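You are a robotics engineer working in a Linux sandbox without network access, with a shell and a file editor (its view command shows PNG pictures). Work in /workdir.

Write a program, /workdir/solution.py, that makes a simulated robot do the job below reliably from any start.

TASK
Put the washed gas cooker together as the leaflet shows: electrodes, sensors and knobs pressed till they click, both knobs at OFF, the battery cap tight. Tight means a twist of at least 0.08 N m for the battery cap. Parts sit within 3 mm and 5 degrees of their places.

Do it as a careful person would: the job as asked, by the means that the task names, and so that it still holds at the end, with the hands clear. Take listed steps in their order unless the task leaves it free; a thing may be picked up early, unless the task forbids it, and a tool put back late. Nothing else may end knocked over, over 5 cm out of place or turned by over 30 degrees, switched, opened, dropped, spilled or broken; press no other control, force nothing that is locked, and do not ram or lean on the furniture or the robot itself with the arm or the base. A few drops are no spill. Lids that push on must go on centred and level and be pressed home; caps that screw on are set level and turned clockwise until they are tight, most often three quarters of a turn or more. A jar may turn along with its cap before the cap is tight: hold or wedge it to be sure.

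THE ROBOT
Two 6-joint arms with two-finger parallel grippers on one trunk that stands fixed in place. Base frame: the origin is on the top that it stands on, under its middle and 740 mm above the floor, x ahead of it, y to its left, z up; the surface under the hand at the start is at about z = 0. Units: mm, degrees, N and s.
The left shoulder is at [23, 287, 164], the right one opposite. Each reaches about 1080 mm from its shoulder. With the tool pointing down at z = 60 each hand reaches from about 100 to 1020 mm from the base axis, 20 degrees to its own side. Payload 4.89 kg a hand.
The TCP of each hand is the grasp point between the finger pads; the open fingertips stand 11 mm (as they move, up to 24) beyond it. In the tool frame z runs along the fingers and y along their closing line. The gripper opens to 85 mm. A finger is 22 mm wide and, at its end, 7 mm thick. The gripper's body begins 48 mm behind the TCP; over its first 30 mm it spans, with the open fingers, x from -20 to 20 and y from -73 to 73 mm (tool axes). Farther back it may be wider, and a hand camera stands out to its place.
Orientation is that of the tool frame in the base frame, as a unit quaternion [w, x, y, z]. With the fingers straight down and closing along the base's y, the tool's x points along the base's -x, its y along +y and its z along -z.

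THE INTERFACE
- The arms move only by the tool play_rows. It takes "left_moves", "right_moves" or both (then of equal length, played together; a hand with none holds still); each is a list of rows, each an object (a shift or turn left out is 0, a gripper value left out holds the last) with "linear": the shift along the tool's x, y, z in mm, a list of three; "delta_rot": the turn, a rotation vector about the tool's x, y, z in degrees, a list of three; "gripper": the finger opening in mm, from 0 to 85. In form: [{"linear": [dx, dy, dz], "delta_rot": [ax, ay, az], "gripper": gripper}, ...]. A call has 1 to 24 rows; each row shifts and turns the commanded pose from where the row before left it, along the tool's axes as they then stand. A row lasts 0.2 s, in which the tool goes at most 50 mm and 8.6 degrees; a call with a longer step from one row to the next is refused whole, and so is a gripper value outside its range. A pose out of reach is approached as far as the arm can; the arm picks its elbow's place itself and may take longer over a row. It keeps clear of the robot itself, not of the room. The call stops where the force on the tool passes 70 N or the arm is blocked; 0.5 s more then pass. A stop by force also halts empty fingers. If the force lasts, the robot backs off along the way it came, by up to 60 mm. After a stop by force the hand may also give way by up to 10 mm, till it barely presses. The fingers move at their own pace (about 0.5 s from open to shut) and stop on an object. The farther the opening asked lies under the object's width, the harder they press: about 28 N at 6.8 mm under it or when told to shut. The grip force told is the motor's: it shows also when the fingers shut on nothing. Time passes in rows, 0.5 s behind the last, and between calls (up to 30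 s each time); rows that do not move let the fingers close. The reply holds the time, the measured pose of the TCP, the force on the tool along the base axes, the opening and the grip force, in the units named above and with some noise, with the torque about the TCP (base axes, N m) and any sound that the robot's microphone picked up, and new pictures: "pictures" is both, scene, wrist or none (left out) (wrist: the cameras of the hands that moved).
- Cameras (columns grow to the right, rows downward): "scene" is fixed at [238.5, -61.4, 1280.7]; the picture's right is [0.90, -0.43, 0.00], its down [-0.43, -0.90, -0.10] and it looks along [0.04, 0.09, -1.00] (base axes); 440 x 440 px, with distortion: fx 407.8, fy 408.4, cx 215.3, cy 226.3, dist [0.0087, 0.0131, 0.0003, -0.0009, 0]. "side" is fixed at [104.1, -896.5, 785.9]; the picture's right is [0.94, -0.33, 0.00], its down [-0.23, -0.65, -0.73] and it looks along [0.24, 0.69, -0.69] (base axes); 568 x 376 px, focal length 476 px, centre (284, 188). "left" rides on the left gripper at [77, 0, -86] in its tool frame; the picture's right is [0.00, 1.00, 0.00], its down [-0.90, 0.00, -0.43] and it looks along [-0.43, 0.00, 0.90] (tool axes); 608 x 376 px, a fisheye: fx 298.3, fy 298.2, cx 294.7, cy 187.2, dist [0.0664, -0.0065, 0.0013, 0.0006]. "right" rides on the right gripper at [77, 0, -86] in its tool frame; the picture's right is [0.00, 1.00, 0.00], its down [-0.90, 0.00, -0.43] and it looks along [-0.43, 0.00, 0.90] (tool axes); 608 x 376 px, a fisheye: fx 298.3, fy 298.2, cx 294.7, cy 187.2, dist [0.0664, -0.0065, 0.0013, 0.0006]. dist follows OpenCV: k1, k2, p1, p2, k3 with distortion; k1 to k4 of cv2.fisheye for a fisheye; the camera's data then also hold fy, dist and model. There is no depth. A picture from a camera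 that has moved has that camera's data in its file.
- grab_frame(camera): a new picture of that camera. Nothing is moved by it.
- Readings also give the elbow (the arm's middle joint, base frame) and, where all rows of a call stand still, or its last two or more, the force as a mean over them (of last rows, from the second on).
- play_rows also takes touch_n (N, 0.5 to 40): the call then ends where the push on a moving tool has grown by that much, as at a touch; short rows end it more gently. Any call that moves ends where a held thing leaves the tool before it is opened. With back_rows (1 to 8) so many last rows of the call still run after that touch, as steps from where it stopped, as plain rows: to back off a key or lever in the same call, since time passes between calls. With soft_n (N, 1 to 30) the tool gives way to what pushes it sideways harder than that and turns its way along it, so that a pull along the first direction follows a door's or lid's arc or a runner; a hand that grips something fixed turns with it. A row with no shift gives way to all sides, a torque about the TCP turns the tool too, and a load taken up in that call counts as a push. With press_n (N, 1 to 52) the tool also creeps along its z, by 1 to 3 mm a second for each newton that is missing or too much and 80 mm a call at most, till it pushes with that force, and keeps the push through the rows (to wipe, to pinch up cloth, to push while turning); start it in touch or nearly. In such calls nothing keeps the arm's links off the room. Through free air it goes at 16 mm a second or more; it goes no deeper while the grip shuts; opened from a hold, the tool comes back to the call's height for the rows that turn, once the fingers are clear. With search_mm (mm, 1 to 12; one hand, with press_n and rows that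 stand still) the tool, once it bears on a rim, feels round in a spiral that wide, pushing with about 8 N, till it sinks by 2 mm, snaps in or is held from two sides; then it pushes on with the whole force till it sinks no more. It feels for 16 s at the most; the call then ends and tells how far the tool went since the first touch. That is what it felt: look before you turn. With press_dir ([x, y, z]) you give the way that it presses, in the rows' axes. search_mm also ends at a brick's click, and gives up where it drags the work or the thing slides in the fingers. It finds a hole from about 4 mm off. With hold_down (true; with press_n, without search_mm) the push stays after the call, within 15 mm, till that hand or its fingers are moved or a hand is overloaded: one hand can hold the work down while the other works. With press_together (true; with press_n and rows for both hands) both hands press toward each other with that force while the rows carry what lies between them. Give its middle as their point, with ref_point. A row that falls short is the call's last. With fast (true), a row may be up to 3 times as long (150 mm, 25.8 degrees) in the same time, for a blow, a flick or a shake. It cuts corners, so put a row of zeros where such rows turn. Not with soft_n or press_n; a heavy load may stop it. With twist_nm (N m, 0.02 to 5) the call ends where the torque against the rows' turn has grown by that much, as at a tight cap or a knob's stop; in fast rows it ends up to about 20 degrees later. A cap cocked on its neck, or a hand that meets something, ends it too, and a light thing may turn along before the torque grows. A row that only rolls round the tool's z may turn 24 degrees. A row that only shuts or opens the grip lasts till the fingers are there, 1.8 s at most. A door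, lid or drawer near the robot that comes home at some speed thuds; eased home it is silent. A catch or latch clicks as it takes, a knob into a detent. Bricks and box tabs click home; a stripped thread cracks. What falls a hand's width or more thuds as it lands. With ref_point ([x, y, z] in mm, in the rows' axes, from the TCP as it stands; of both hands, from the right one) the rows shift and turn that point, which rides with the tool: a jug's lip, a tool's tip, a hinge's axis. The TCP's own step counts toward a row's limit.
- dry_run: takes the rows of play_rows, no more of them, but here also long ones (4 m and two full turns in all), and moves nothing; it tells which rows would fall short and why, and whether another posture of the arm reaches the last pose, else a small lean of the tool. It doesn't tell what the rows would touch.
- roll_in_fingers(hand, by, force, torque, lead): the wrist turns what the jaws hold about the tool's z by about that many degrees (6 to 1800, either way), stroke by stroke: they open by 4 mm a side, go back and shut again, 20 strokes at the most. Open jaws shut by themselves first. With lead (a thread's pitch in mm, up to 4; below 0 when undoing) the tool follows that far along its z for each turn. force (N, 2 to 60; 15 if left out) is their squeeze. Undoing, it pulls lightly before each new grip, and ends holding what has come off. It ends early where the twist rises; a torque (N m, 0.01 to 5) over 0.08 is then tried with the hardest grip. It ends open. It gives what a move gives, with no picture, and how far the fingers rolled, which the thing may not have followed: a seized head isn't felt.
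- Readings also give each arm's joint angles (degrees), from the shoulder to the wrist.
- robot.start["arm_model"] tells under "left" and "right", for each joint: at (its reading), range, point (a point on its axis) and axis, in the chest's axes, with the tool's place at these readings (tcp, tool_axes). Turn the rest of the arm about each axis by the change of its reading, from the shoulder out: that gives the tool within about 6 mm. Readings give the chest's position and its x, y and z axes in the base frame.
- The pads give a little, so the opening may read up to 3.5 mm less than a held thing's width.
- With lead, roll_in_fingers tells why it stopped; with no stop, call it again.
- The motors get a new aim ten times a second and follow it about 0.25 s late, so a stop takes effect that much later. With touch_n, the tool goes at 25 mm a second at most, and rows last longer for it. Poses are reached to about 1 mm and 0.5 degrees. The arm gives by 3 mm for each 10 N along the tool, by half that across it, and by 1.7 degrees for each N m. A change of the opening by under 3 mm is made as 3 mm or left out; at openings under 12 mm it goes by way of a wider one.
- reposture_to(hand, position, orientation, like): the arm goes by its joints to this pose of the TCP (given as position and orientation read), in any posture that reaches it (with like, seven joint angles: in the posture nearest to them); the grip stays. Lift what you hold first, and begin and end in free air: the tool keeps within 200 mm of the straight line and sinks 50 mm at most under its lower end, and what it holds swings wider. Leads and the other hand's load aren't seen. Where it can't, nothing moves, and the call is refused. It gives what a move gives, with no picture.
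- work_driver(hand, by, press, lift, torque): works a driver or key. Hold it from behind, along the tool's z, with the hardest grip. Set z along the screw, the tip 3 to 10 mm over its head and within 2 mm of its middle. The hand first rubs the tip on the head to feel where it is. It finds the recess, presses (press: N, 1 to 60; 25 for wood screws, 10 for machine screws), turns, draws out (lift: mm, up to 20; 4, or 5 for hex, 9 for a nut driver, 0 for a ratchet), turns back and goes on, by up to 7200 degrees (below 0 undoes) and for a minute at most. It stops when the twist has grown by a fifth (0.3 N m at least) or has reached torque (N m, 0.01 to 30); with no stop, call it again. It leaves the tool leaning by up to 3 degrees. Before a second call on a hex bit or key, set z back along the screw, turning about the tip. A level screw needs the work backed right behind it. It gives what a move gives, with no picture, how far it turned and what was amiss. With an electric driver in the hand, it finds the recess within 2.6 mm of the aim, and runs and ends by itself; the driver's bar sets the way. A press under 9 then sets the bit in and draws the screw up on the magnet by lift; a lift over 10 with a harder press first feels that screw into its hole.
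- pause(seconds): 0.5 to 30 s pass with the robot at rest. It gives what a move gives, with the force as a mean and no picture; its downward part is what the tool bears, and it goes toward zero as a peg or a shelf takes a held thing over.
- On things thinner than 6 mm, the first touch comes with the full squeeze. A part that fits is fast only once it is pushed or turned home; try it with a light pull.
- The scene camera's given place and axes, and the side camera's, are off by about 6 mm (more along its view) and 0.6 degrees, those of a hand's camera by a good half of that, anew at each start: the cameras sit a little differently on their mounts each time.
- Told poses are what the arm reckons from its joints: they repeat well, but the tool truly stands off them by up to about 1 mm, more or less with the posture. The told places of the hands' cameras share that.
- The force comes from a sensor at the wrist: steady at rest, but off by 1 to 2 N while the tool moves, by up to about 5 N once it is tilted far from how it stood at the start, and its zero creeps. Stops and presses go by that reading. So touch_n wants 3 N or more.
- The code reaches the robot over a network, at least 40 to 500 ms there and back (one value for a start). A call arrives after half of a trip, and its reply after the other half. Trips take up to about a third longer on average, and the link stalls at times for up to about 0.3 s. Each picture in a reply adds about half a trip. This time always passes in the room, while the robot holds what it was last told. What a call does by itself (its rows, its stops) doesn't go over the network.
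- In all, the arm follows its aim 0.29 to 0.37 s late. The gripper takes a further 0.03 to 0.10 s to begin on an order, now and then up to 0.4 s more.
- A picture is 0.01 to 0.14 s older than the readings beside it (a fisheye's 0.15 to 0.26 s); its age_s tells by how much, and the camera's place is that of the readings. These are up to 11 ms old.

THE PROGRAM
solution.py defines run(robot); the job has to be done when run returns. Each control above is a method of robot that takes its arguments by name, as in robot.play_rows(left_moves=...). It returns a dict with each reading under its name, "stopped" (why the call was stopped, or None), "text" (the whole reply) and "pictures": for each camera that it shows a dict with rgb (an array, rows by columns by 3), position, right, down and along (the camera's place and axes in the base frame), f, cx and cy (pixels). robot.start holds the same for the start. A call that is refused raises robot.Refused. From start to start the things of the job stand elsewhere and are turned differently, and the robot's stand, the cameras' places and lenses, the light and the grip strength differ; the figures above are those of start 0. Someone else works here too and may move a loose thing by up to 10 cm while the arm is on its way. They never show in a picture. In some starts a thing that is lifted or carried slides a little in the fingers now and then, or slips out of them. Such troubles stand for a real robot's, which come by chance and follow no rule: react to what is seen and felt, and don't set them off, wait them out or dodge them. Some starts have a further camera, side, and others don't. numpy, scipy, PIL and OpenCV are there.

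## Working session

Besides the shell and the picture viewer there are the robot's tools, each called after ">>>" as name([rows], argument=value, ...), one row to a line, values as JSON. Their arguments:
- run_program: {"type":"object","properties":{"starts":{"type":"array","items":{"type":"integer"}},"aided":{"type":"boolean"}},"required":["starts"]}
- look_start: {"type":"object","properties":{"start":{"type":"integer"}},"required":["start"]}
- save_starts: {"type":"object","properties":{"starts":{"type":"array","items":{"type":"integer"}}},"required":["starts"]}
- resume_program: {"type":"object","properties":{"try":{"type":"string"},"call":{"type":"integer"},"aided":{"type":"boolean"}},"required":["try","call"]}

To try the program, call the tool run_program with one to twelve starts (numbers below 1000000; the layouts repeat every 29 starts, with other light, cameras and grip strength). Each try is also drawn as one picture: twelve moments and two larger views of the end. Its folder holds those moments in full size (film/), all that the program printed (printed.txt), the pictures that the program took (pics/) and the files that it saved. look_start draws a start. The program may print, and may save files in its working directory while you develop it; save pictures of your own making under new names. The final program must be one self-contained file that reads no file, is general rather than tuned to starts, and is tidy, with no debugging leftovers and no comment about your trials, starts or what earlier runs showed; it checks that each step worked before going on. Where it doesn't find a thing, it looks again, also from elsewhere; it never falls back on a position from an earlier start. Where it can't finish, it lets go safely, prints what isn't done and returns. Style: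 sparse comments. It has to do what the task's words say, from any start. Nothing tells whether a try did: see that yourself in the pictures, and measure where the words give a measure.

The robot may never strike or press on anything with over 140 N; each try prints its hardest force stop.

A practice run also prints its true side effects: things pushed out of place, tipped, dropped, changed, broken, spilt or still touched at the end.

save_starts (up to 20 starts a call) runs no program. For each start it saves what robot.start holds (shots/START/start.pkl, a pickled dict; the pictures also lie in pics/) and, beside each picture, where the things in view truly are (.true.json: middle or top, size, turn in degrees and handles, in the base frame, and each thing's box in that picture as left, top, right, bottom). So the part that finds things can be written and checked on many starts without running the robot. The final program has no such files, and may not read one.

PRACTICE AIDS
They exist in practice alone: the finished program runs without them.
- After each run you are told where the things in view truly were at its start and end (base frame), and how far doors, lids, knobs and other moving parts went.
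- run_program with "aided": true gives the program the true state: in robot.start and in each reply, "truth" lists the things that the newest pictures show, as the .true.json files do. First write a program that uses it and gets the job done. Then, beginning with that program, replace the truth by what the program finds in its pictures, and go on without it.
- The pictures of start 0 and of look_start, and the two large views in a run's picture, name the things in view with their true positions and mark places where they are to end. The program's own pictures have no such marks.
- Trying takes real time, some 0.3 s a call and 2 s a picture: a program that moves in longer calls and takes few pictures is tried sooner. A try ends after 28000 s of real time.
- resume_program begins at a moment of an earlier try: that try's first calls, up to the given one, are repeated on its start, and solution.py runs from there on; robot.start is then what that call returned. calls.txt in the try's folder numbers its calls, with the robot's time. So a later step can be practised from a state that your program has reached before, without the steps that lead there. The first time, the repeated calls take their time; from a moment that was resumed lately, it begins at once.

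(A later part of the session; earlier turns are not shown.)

View /tmp/a.png

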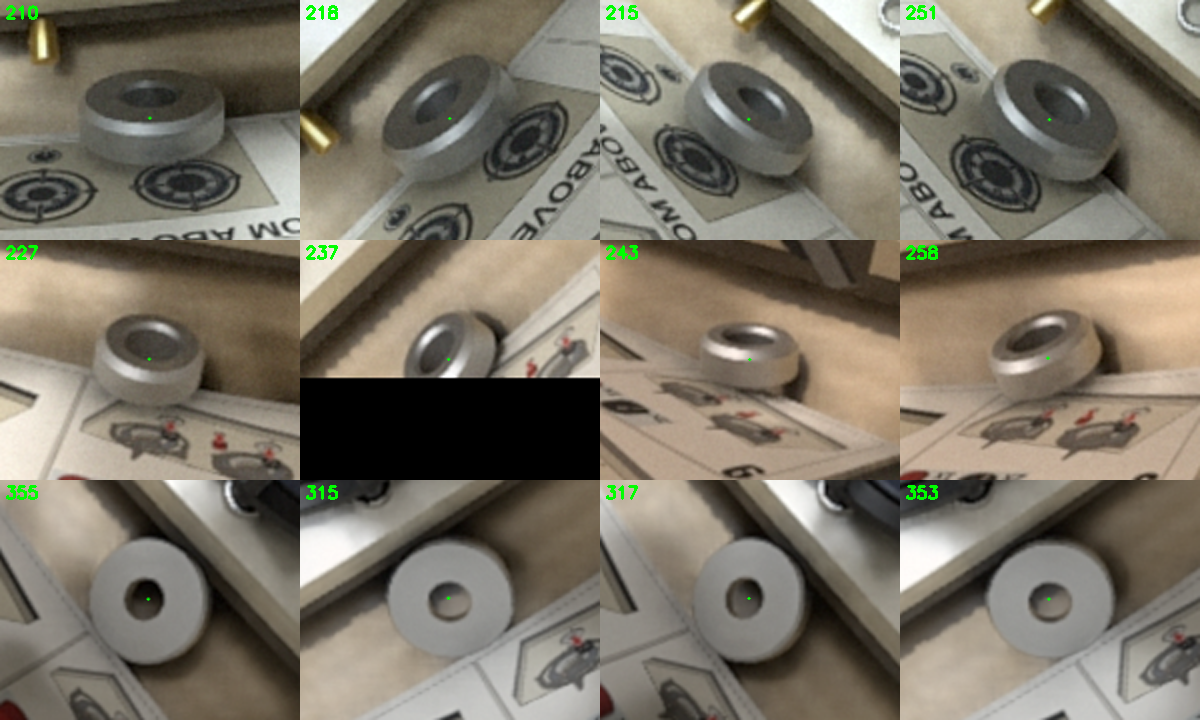

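View /workdir/runs/025_start120/film.png

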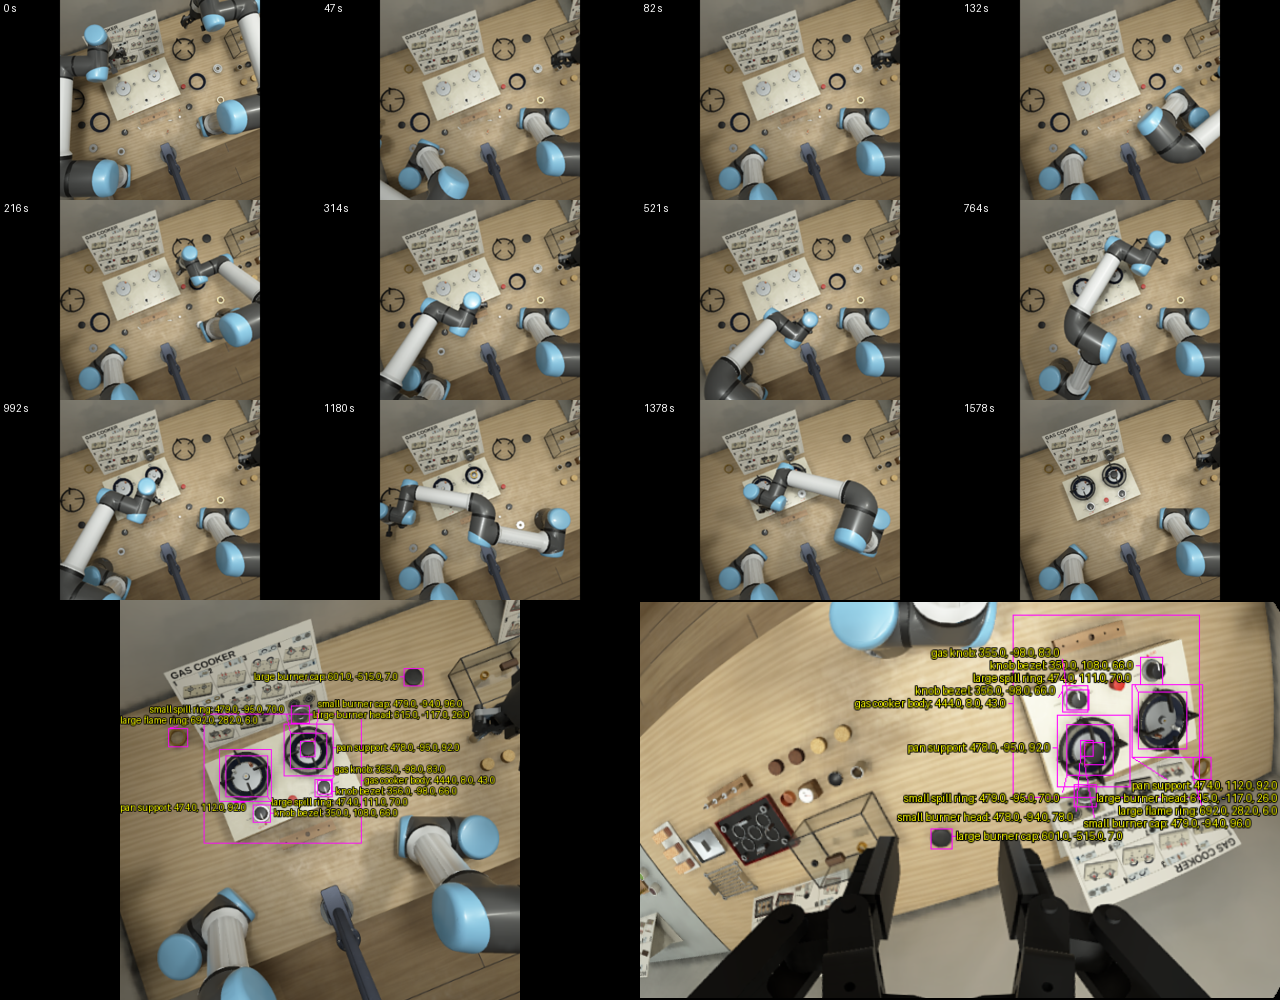

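```bash
cd /workdir && wc -l src/*.py && cat src/a_geom.py src/b_arm.py src/c_view.py
```

```text
    93 src/a_geom.py
   211 src/b_arm.py
   208 src/c_view.py
   475 src/d_parts.py
   194 src/e_find.py
   157 src/f_hand.py
   107 src/g_bench.py
   208 src/h_scout.py
   217 src/hh_track.py
   162 src/i_plan.py
   409 src/j_job.py
  2441 total
"""Puts the washed gas cooker together, step by step as its leaflet shows. Units: mm, degrees, N."""
import copy
import itertools
from contextlib import suppress
from dataclasses import dataclass, replace

import cv2
import numpy as np
from scipy.optimize import linear_sum_assignment
from scipy.spatial.transform import Rotation

X, Y, Z = np.eye(3)


class Trouble(Exception):
    """A step did not work out."""


# ---------------------------------------------------------------- frames

def frame(position=(0, 0, 0), rotvec=(0, 0, 0)):
    T = np.eye(4)
    T[:3, :3] = cv2.Rodrigues(np.radians(np.asarray(rotvec, float)))[0]
    T[:3, 3] = position
    return T


def shift(x=0, y=0, z=0):
    return frame((x, y, z))


def turn(axis, angle):
    return frame(rotvec=axis * angle)


def upright(x, y, z=0, yaw=0):
    return frame((x, y, z), Z * yaw)


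def inverse(T):
    out = np.eye(4)
    out[:3, :3] = T[:3, :3].T
    out[:3, 3] = -T[:3, :3].T @ T[:3, 3]
    return out


def apply(T, points):
    return np.asarray(points, float) @ T[:3, :3].T + T[:3, 3]


def rotvec_of(T):
    return Rotation.from_matrix(T[:3, :3]).as_rotvec(degrees=True)


def heading_of(vector):
    return np.degrees(np.arctan2(vector[1], vector[0]))


def tilt_of(T):
    return np.degrees(np.arccos(np.clip(T[2, 2], -1, 1)))


def wrap(angle, period=360):
    return (angle + period / 2) % period - period / 2


def norm(v, axis=-1):
    return np.linalg.norm(v, axis=axis)


def gap(A, B):
    """Distance and angle between two poses."""
    D = inverse(A) @ B
    return norm(D[:3, 3]), norm(rotvec_of(D))


def between(A, B, share, turn_share=None):
    D = inverse(A) @ B
    return A @ frame(D[:3, 3] * share, rotvec_of(D) * (share if turn_share is None else turn_share))


def line(A, B, step, angle=6):
    far, turned = gap(A, B)
    n = int(max(1, np.ceil(far / step), np.ceil(turned / angle)))
    return [between(A, B, (i + 1) / n) for i in range(n)]


def compass(angles):
    a = np.radians(np.asarray(angles, float))
    return np.stack([np.cos(a), np.sin(a), 0 * a], -1)


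DOWN = turn(Y, 180)


# ---------------------------------------------------------------- the arms and the room round them

# The scene camera's mast: a pole on a bracket, as balls (x, y, z, radius), and its round foot as a post.
MAST = np.array([(0, 0, 55, 42)] + [(x, y, 98, 20) for x in range(-60, 61, 20) for y in (-13, 13)]
                + [(-10, 0, z, 34) for z in range(110, 800, 35)], float)
MAST_FOOT = (0, 0, 0, 48, 45)


def way_up(T, rise):
    """Where a hand goes to lift a part: straight up or, under the mast's bracket, back along its fingers."""
    return T @ shift(z=-1.4 * rise) if norm(T[:2, 3]) < 105 else shift(z=rise) @ T


def fingertip(width):
    """How far the fingertips stand beyond the TCP."""
    return np.sqrt(57.15 ** 2 - (width / 2 - 5) ** 2) - 32.9


def hand_balls(width):
    """The hand as balls in the tool frame."""
    tip, half = fingertip(width), width / 2
    balls = [(0, 0, -108, 44), (82, 0, -98, 24), (55, 0, -116, 16), (-44, 0, -100, 26)]
    for s in (-1, 1):
        balls += [(0, s * 22, -70, 26), (0, s * 50, -62, 24), (0, s * (half / 2 + 30), tip / 2 - 52, 22),
                  (0, s * (half + 15), tip - 48, 20), (0, s * (half + 8), tip - 27, 9),
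                  (0, s * (half + 8), tip - 13, 6)]
        balls += [(x, s * (half + y), tip - z, 0) for x in (-11, -5.5, 0, 5.5, 11)
                  for y, z in ((0, 0), (7, 0), (0, 11), (7, 11), (3.5, 24))]
    return np.array(balls, float)


class Arm:
    """Kinematics of one arm, elbow up. The left arm is the mirror image of the right one."""
    SHOULDER, UPPER, FORE, SIDE, WRIST, TOOL = 138, 425, 392.2, 134, 100, 242

    def __init__(self, model, chest):
        self.base = np.array(model['point'][0]) + chest
        self.mirror = np.array([1, np.sign(model['axis'][0][2]), 1])
        self.low, self.high = np.delete(np.array(model['range']), 2, 0).T + [[4], [-4]]
        self.low[[2, 4]], self.high[[2, 4]] = (12, 22), (156, 158)
        self.column = np.array([[*self.base[:2], z, r] for z, r in ((10, 77), (60, 66), (115, 63), (175, 63))])
        self.barred = np.full((1, 6), 1e3)  # postures that the robot has declined to take

    def _links(self, Q):
        a = np.radians(np.atleast_2d(Q)).T[:, :, None]
        zero = 0 * a[0]
        ahead = np.hstack([np.cos(a[0]), np.sin(a[0]), zero])
        side = np.hstack([-np.sin(a[0]), np.cos(a[0]), zero])
        upper, fore, wrist, under = (np.sin(t) * ahead + np.cos(t) * Z for t in (
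            a[1], a[1] + a[2], a[1] + a[2] - a[3] + np.pi / 2, a[1] + a[2] - a[3] + np.pi))
        z = np.sin(a[4]) * under + np.cos(a[4]) * side
        x = -np.cos(a[5]) * wrist + np.sin(a[5]) * np.cross(z, -wrist)
        side, upper, fore, wrist, x, z = (v * self.mirror for v in (side, upper, fore, wrist, x, z))
        T = np.tile(np.eye(4), (len(x), 1, 1))
        T[:, :3, :3] = np.stack([x, np.cross(z, x), z], -1)
        T[:, :3, 3] = (self.base + self.UPPER * upper + self.FORE * fore + self.SIDE * side
                       + self.WRIST * wrist + self.TOOL * z)
        return T, side, upper, fore, wrist, z

    def tool(self, q):
        return self._links(q)[0][0]

    def outreach(self, Q):
        """How far the wrist is ahead of the shoulder. Near zero the arm may swing round into another posture."""
        _, upper, elbow, wrist, _, _ = np.radians(Q).T
        return self.UPPER * np.sin(upper) + self.FORE * np.sin(upper + elbow) + self.WRIST * np.cos(upper + elbow - wrist)

    def joints(self, T):
        """The joint angles for a tool pose, or None."""
        x, z = T[:3, 0] * self.mirror, T[:3, 2] * self.mirror
        v = (T[:3, 3] - self.base) * self.mirror - self.TOOL * z
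        reach = np.hypot(v[0], v[1])
        if reach < self.SIDE + 45:
            return None
        q0 = np.arctan2(v[1], v[0]) - np.arcsin(self.SIDE / reach)
        ahead, side = np.array([np.cos(q0), np.sin(q0), 0]), np.array([-np.sin(q0), np.cos(q0), 0])
        pitch = np.arctan2(-z @ ahead, -z[2])
        wrist = np.cos(pitch) * ahead - np.sin(pitch) * Z
        u, w = v @ ahead - self.WRIST * np.cos(pitch), v[2] + self.WRIST * np.sin(pitch)
        cos_elbow = (u * u + w * w - self.UPPER ** 2 - self.FORE ** 2) / (2 * self.UPPER * self.FORE)
        if abs(cos_elbow) >= 1:
            return None
        q2 = np.arccos(cos_elbow)
        q1 = np.arctan2(u, w) - np.arctan2(self.FORE * np.sin(q2), self.UPPER + self.FORE * cos_elbow)
        q = np.degrees([q0, q1, q2, q1 + q2 - pitch, np.arccos(np.clip(z @ side, -1, 1)),
                        np.arctan2(x @ np.cross(z, -wrist), -x @ wrist)])
        q[0] = wrap(q[0])
        return q if np.all((q > self.low) & (q < self.high)) else None

    def balls(self, Q, tool_balls):
        """Balls of the upper arm, of the forearm and wrist, and of the hand, for each row of Q."""
        T, side, upper, fore, wrist, z = self._links(Q)
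        elbow = self.base + self.UPPER * upper
        bend = elbow + self.FORE * fore
        cross = bend + self.SIDE * side + self.WRIST * wrist
        near = [(self.base + 70 * side, 62), (self.base + self.SHOULDER * side, 68)]
        near += [(self.base + self.SHOULDER * side + t * upper, 56) for t in np.arange(60, 400, 60)]
        near += [(elbow + t * side, r) for t, r in ((self.SHOULDER, 68), (70, 62), (7, 64))]
        far = [(elbow + 7 * side + t * fore, 44) for t in np.arange(70, 380, 50)]
        far += [(bend + t * side, 50) for t in (0, 60, self.SIDE)]
        far += [(cross + t * wrist, 46) for t in (-118, -50)] + [(cross + t * z, 46) for t in (-18, 30, 85)]
        groups = [np.stack([np.column_stack([p, np.full(len(p), r)]) for p, r in g], 1) for g in (near, far)]
        hand = np.repeat(tool_balls[None], len(T), 0)
        hand[..., :3] = np.einsum('nij,kj->nki', T[:, :3, :3], tool_balls[:, :3]) + T[:, None, :3, 3]
        return groups + [hand]


def ball_gap(a, b):
    """Smallest gap between two sets of balls, for each leading index."""
    p, q = a[..., :3], np.swapaxes(b[..., :3], -1, -2)
    squares = (p * p).sum(-1, keepdims=True) + (q * q).sum(-2, keepdims=True) - 2 * p @ q
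    return (np.sqrt(np.abs(squares)) - a[..., :, None, 3] - b[..., None, :, 3]).min((-1, -2))


def solid_gap(beside, above):
    return np.hypot(np.maximum(beside, 0), np.maximum(above, 0)) + np.minimum(np.maximum(beside, above), 0)


@dataclass
class Room:
    """Obstacles: posts (x, y, bore, radius, top), convex blocks (planes, top), balls and a floor."""
    posts: np.ndarray
    blocks: list
    balls: np.ndarray
    floor: float

    def clearance(self, balls, landing=False):
        """At a landing the pads' corners (balls of no size) may come close to what is under them."""
        p, r = balls[..., :3], balls[..., 3]
        stretch = np.where(landing & (r == 0), 30, 1)
        d = (p[..., 2] - self.floor) * stretch
        for planes, top in self.blocks:
            d = np.minimum(d, solid_gap((p @ planes[:, :3].T - planes[:, 3]).max(-1), (p[..., 2] - top) * stretch))
        low, high = (f(p + sign * r[..., None], tuple(range(r.ndim))) for f, sign in ((np.min, -1), (np.max, 1)))
        beside = np.maximum(low[:2] - self.posts[:, :2], self.posts[:, :2] - high[:2]).max(1) - self.posts[:, 3]
        for x, y, bore, radius, top in self.posts[(beside < 40) & (low[2] < self.posts[:, 4] + 30)]:
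            near = (p[..., 2] - r < top + 30) & (np.abs(p[..., 1] - y) - r < radius + 40)
            if near.any():
                radial = np.hypot(*(p[near][:, :2] - [x, y]).T)
                radial = np.maximum(radial - radius, (bore or -99) - radial)
                d[near] = np.minimum(d[near], solid_gap(radial, (p[near][:, 2] - top) * stretch[near]))
        large = r.reshape(-1, r.shape[-1])[0] > 0
        others = ball_gap(balls[..., large | (np.arange(len(large)) % 4 == 0), :], self.balls)
        return np.minimum((d - r).min(-1), others - 4)


def block(T, top, *planes):
    """A convex obstacle from its top and planes (normal, point) given in the frame T."""
    normals = [T[:3, :3] @ n / norm(n) for n, _ in planes]
    return np.array([[*n, n @ apply(T, p)] for n, (_, p) in zip(normals, planes)]), top


def arm_clearance(arm, Q, tool_balls, room, landing=False, dip=0):
    """How far the arm stays from the room, from itself and from postures that it must not take, for each row of Q."""
    near, far, hand = arm.balls(Q, tool_balls)
    own = np.concatenate([near[:, :8], np.repeat([arm.column - [0, 0, 0, 13]], len(near), 0)], 1)
    links = np.concatenate([near, far, far[:, 6:12] + [0, 0, -dip, 4]], 1)
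    links[:, 2:, 3] += 8
    links[:, :4, 2] += 90  # nothing on the table reaches up to a shoulder
    return np.min([room.clearance(links), room.clearance(hand, landing), ball_gap(hand, own) - 22,
                   ball_gap(far[:, 5:], own) - 20, ball_gap(hand[:, 1:4], far[:, :9]) - 12, arm.outreach(Q) - 95,
                   3 * np.abs(Q[:, None] - arm.barred).max(-1).min(-1) - 15], 0)


def joint_path(stations, step=3.0):
    out = [stations[0]]
    for a, b in zip(stations, stations[1:]):
        n = int(np.ceil(np.abs((b - a) * [1.5, 1.2, 1, 0.7, 0.7, 0.45]).max() / step + 1e-6))
        out += [a + (b - a) * (i + 1) / n for i in range(n)]
    return np.array(out)


def plan_path(arm, start, goal, clearance, rng):
    """Joint-space stations from start to goal that keep clear, or None."""
    ends = clearance(np.array([start, goal]))

    def free(stations, margin):
        Q = joint_path(stations)
        allowed = np.minimum(margin, np.minimum(*(end - 1 + 1.5 * np.abs(Q - q).max(1)
                                                  for end, q in zip(ends, (start, goal)))))
        return np.all(clearance(Q) >= allowed)

    def lifted(q, height):
        T = arm.tool(q)
        top = arm.joints(shift(z=max(0, height - T[2, 3])) @ T)
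        return q if top is None else top

    for margin, height in itertools.product((20, 9), (0, 120, 160, 200, 250, 320, 400)):
        stations = [start, lifted(start, height), lifted(goal, height), goal]
        if free(stations, margin):
            return stations
    trees = [[[start]], [[goal]]]
    for i in range(500):
        mine, other = trees[i % 2], trees[1 - i % 2]
        aim = start + (goal - start) * rng.uniform() + rng.normal(0, [30, 25, 20, 30, 15, 40])
        aim = np.clip(aim, arm.low, arm.high)
        trail = min(mine, key=lambda t: norm(t[-1] - aim))
        aim = trail[-1] + (aim - trail[-1]) * min(1, 35 / norm(aim - trail[-1]))
        if arm.joints(arm.tool(aim)) is None or not free([trail[-1], aim], 10):
            continue
        mine.append(trail + [aim])
        back = min(other, key=lambda t: norm(t[-1] - aim))
        if free([aim, back[-1]], 10):
            stations = (mine[-1] + back[::-1])[::1 - 2 * (i % 2)]
            for k in range(len(stations) - 2, 0, -1):
                if free([stations[k - 1], stations[k + 1]], 10):
                    del stations[k]
            return stations
    return None


# ---------------------------------------------------------------- pictures

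def sample(image, uv):
    flat = np.asarray(uv, np.float32).reshape(-1, 1, 2) if np.ndim(uv) != 3 else uv.astype(np.float32)
    return cv2.remap(image, flat, None, cv2.INTER_LINEAR).reshape(np.shape(uv)[:-1] + image.shape[2:])


def hue_of(rgb):
    """Redness and yellowness as log ratios: shadows hardly change them."""
    logs = np.log(rgb + 10)
    return logs[..., :2] - logs[..., 1:]


class View:
    """A picture with its camera. The mount is a small correction of the camera's told pose."""
    wood = None

    def __init__(self, picture, tool=None):
        self.rgb = picture['rgb'].astype(np.float32)
        self.told = np.eye(4)
        self.told[:3] = np.column_stack([picture[k] for k in ('right', 'down', 'along', 'position')])
        self.focal = np.array([picture['f'], picture.get('fy', picture['f'])])
        self.centre = np.array([picture['cx'], picture['cy']])
        self.fisheye = picture.get('model') == 'fisheye'
        self.dist = np.array(picture.get('dist', np.zeros(5)), float)
        self.tool = tool
        self.free = np.zeros(self.rgb.shape[:2], np.uint8)
        self.free[4:-4, 4:-4] = 1
        self.remount(np.zeros(6))

    def remount(self, mount):
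        self.pose = self.told @ frame(mount[:3], mount[3:])
        self.eye = self.pose[:3, 3]

    def project(self, points):
        x, y, z = np.moveaxis((points - self.eye) @ self.pose[:3, :3], -1, 0)
        k, r = self.dist, np.hypot(x, y) + 1e-9
        angle = np.minimum(np.arctan2(r, z), 1.4 if self.fisheye else 1.1)
        if self.fisheye:
            s = angle * np.polyval([*k[::-1], 1], angle ** 2) / r
            a, b = x * s, y * s
        else:
            a, b, r2 = x * np.tan(angle) / r, y * np.tan(angle) / r, np.tan(angle) ** 2
            s = np.polyval([k[4], k[1], k[0], 1], r2)
            a, b = (a * s + 2 * k[2] * a * b + k[3] * (r2 + 2 * a * a),
                    b * s + 2 * k[3] * a * b + k[2] * (r2 + 2 * b * b))
        return np.stack([a, b], -1) * self.focal + self.centre

    def shows(self, points):
        return sample(self.free * np.float32(1), self.project(points)) > 0.99

    def hide_robot(self, arms):
        balls, (_, _, _, radius, top) = np.vstack([arms, MAST]), MAST_FOOT
        self.hide(np.vstack([circle(radius, z, count=24)[:, :3] for z in (0, top)]))
        for ball, uv in zip(balls, self.project(balls[:, :3])):
            v = ball[:3] - self.eye
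            if v @ self.pose[:3, 2] > 0 and norm(v) > 1.3 * ball[3]:
                a = np.cross(v, self.pose[:3, 1] + 1e-3)
                rim = compass(np.arange(0, 360, 30))[:, :2] @ [a / norm(a), np.cross(v, a) / norm(v) / norm(a)]
                self.hide(ball[:3] + rim * ball[3] * 1.08)

    def hide(self, points):
        cv2.fillConvexPoly(self.free, cv2.convexHull(self.project(points).round().astype(np.int32)), 0)

    def without(self, *pieces):
        view = copy.copy(self)
        view.free = self.free.copy()
        for points in pieces:
            view.hide(points)
        return view

    def hide_fingers(self, width):
        tip, half = fingertip(width), width / 2
        for s in (-1, 1):
            pad = [(x, y, z) for x in (-12, 12) for y in (half - 1, half + 8.5) for z in (tip + 1, tip - 38)]
            back = [(x, y, z) for x in (-8, 8) for y in (half + 6, half + 16) for z in (tip - 5, tip - 38)]
            links = [(x, y, z) for x in (-21, 21) for y, z in (
                (half - 1, tip - 37), (half + 36, tip - 37), (78, -62), (60, -90), (2, -90), (2, -55))]
            for corners in (pad, back, links):
                self.hide(apply(self.tool, np.array(corners) * [1, s, 1]))


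# ---------------------------------------------------------------- fitting shapes to the edges in pictures

def circle(radius, z, centre=(0, 0), count=None):
    """Edge points with their tangents, as rows of six."""
    out = compass(np.linspace(0, 360, count or int(np.clip(radius * 3, 20, 96)), endpoint=False))
    return np.hstack([out * radius + [*centre, z], np.cross(Z, out)])


def segment(a, b, pitch=3.0):
    a, b = np.array(a, float), np.array(b, float)
    n = int(max(2, norm(b - a) / pitch))
    return np.hstack([a + np.outer((np.arange(n) + 0.5) / n, b - a), np.tile((b - a) / norm(b - a), (n, 1))])


def moved(T, edges):
    return np.hstack([apply(T, edges[:, :3]), edges[:, 3:] @ T[:3, :3].T])


class Shape:
    """A solid of revolution about z, given by its profile of (radius, z), counter-clockwise."""

    def __init__(self, *profile):
        self.profile = p = np.array(profile, float)
        self.radius, self.height = p.max(0)
        self.bore = p[:, 0].min()
        grid = np.stack(np.meshgrid(np.arange(0, self.radius + 1, 0.25), np.arange(-1, self.height + 1, 0.25)), -1)
        outline = np.vstack([p, p[::-1] * [-1, 1]] if self.bore == 0 else [p]).astype(np.float32)
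        self.solid = np.array([[cv2.pointPolygonTest(outline, tuple(q), True) > 0.15 for q in row] for row in grid])
        before, after = p - np.roll(p, 1, 0), np.roll(p, -1, 0) - p
        convex = (before[:, 0] * after[:, 1] > before[:, 1] * after[:, 0]) & (p[:, 0] > 0)
        self.circles = np.vstack([circle(r, z) for r, z in p[convex]])
        self.corners = np.vstack([circle(r, z, count=4 * int(r / 6 + 2))[:, :3] for r, z in p[convex]])
        self.surface = np.vstack([circle(*spot[:2], count=8 + int(spot[0]))[:, :3] for a, b in zip(p, p + after)
                                  for spot in np.linspace(a, b, int(norm(b - a) / 6 + 1), endpoint=False)])
        self.walls = [(r, z, dr / dz, dz) for (r, z), (dr, dz) in zip(p, after) if dz > 4 and abs(dr) < dz / 8 and r]

    def posts(self, foot):
        steps = [(r, z) for r, z in self.profile if np.all(self.profile >= [r, z], 1).sum() == 1]
        return [(*foot[:2], self.bore * (self.bore > 30), r, foot[2] + z) for r, z in steps]

    def covers(self, points):
        column = np.minimum(np.hypot(points[..., 0], points[..., 1]) * 4 + 0.5, self.solid.shape[1] - 1)
        row = np.clip(points[..., 2] * 4 + 4.5, 0, self.solid.shape[0] - 1)
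        return self.solid[row.astype(int), column.astype(int)]

    def in_sight(self, points, eye):
        rays = (eye - points) / norm(eye - points)[:, None]
        steps = np.arange(1, min(2 * self.radius + self.height, self.height / (abs(rays[:, 2]).min() + 0.01)), 1.2)
        return ~self.covers(points[:, None] + steps[:, None] * rays[:, None]).any(1)

    def edges(self, eye):
        """The rims and flanks that an eye sees."""
        edges, away = [self.circles], np.hypot(*eye[:2])
        for r, z, taper, height in self.walls:
            if away > r + 0.15 * abs(eye[2]):
                half = np.degrees(np.arccos(np.clip((r + taper * (eye[2] - z)) / away, -1, 1)))
                for out in compass(heading_of(eye) + np.array([half, -half])):
                    edges.append(segment(*(out * (r + taper * h) + Z * (z + h) for h in (0.7, height - 0.7)), 1.2))
        edges = np.vstack(edges)
        return edges[self.in_sight(edges[:, :3], eye)]


def seek_edges(view, points, tangents, span):
    """Looks across each expected edge; gives pixel, normal, offset of the edge found, and a weight."""
    uv = view.project(points)
    along = view.project(points + 0.5 * tangents) - uv
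    along /= norm(along)[:, None] + 1e-9
    normal = along[:, ::-1] * [1, -1]
    steps = np.arange(-span - 1.5, span + 1.6, 0.5)
    lines = uv[:, None] + steps[:, None] * normal[:, None]
    profile = sum(sample(view.rgb, lines + t * along[:, None]) for t in (-1, 0, 1)) / 3
    change = profile[:, 4:] - profile[:, :-4]
    level = profile.mean((1, 2))[:, None] + 40
    slope = np.sqrt((change ** 2).mean(-1) + 3 * change.var(-1)) / level
    steps = steps[2:-2]
    peak = (slope[:, 1:-1] >= slope[:, 2:]) & (slope[:, 1:-1] >= slope[:, :-2])
    merit = peak * slope[:, 1:-1] ** 0.7 * np.exp(-0.8 * (steps[1:-1] / span) ** 2)
    i, rows = merit.argmax(1) + 1, np.arange(len(uv))
    a, b, c = slope[rows, i - 1], slope[rows, i], slope[rows, i + 1]
    offset = steps[i] + 0.25 * np.clip((c - a) / (2 * b - a - c + 1e-6), -1, 1)
    seen = sample(view.free * np.float32(1), uv) > 0.99
    seen &= sample(view.free * np.float32(1), uv + offset[:, None] * normal) > 0.99
    return uv, normal, offset, seen * (merit.max(1) > 0) * b ** 2 / (b ** 2 + 0.06 ** 2), seen


def fit(views, edges, pose_of, start, loose, spans=(5, 3, 2, 1.5, 1.5), prepare=None):
    """Fits parameters so that edges(eye), placed at pose_of(x), meet the edges in the pictures.

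    Gives the parameters, the share of the visible edges that were met, and the share that was visible."""
    start, loose = np.array(start, float), np.array(loose, float)
    x = start.copy()

    def pixels(x, shapes):
        if prepare:
            prepare(x)
        return np.vstack([v.project(apply(pose_of(x), s[:, :3])) for v, s in zip(views, shapes)])

    for span in spans:
        T = pose_of(x)
        shapes = [edges(apply(inverse(T), v.eye)) for v in views]
        found = [seek_edges(v, apply(T, s[:, :3]), s[:, 3:] @ T[:3, :3].T, span) for v, s in zip(views, shapes)]
        uv, normal, offset, weight, seen = (np.concatenate(f) for f in zip(*found))
        J = np.stack([((pixels(x + d, shapes) - uv) * normal).sum(1) / 0.05 for d in np.eye(len(x)) * 0.05], 1)
        step, prior = np.zeros(len(x)), (0.7 / loose) ** 2
        for scale in (1, 0.5, 0.3, 0.3):
            w = weight / (1 + ((offset - J @ step) / (scale * span)) ** 2) ** 2
            step = np.linalg.solve(J.T * w @ J + np.diag(prior), J.T * w @ offset + prior * (start - x))
        x = x + step
        pixels(x, shapes)
    met = weight * (np.abs(offset - J @ step) < 1)
    return x, met.sum() / max(seen.sum(), 1), seen.mean()


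def agreement(view, edges, T):
    """The share of the visible edges that a picture bears out, and the share that is visible."""
    rows = moved(T, edges(apply(inverse(T), view.eye)))
    _, _, offset, weight, seen = seek_edges(view, rows[:, :3], rows[:, 3:], 1.5)
    return weight[np.abs(offset) < 1].sum() / max(seen.sum(), 1), seen.mean()


def refine(views, edges, T, loose, spans=(5, 3, 2, 1.5, 1.5)):
    """Fits a pose; loose tells how far it may be off along and about its own axes."""
    x, met, seen = fit(views, edges, lambda x: T @ frame(x[:3], x[3:]), np.zeros(6), np.maximum(loose, 1e-3), spans)
    return T @ frame(x[:3], x[3:]), met, seen
```

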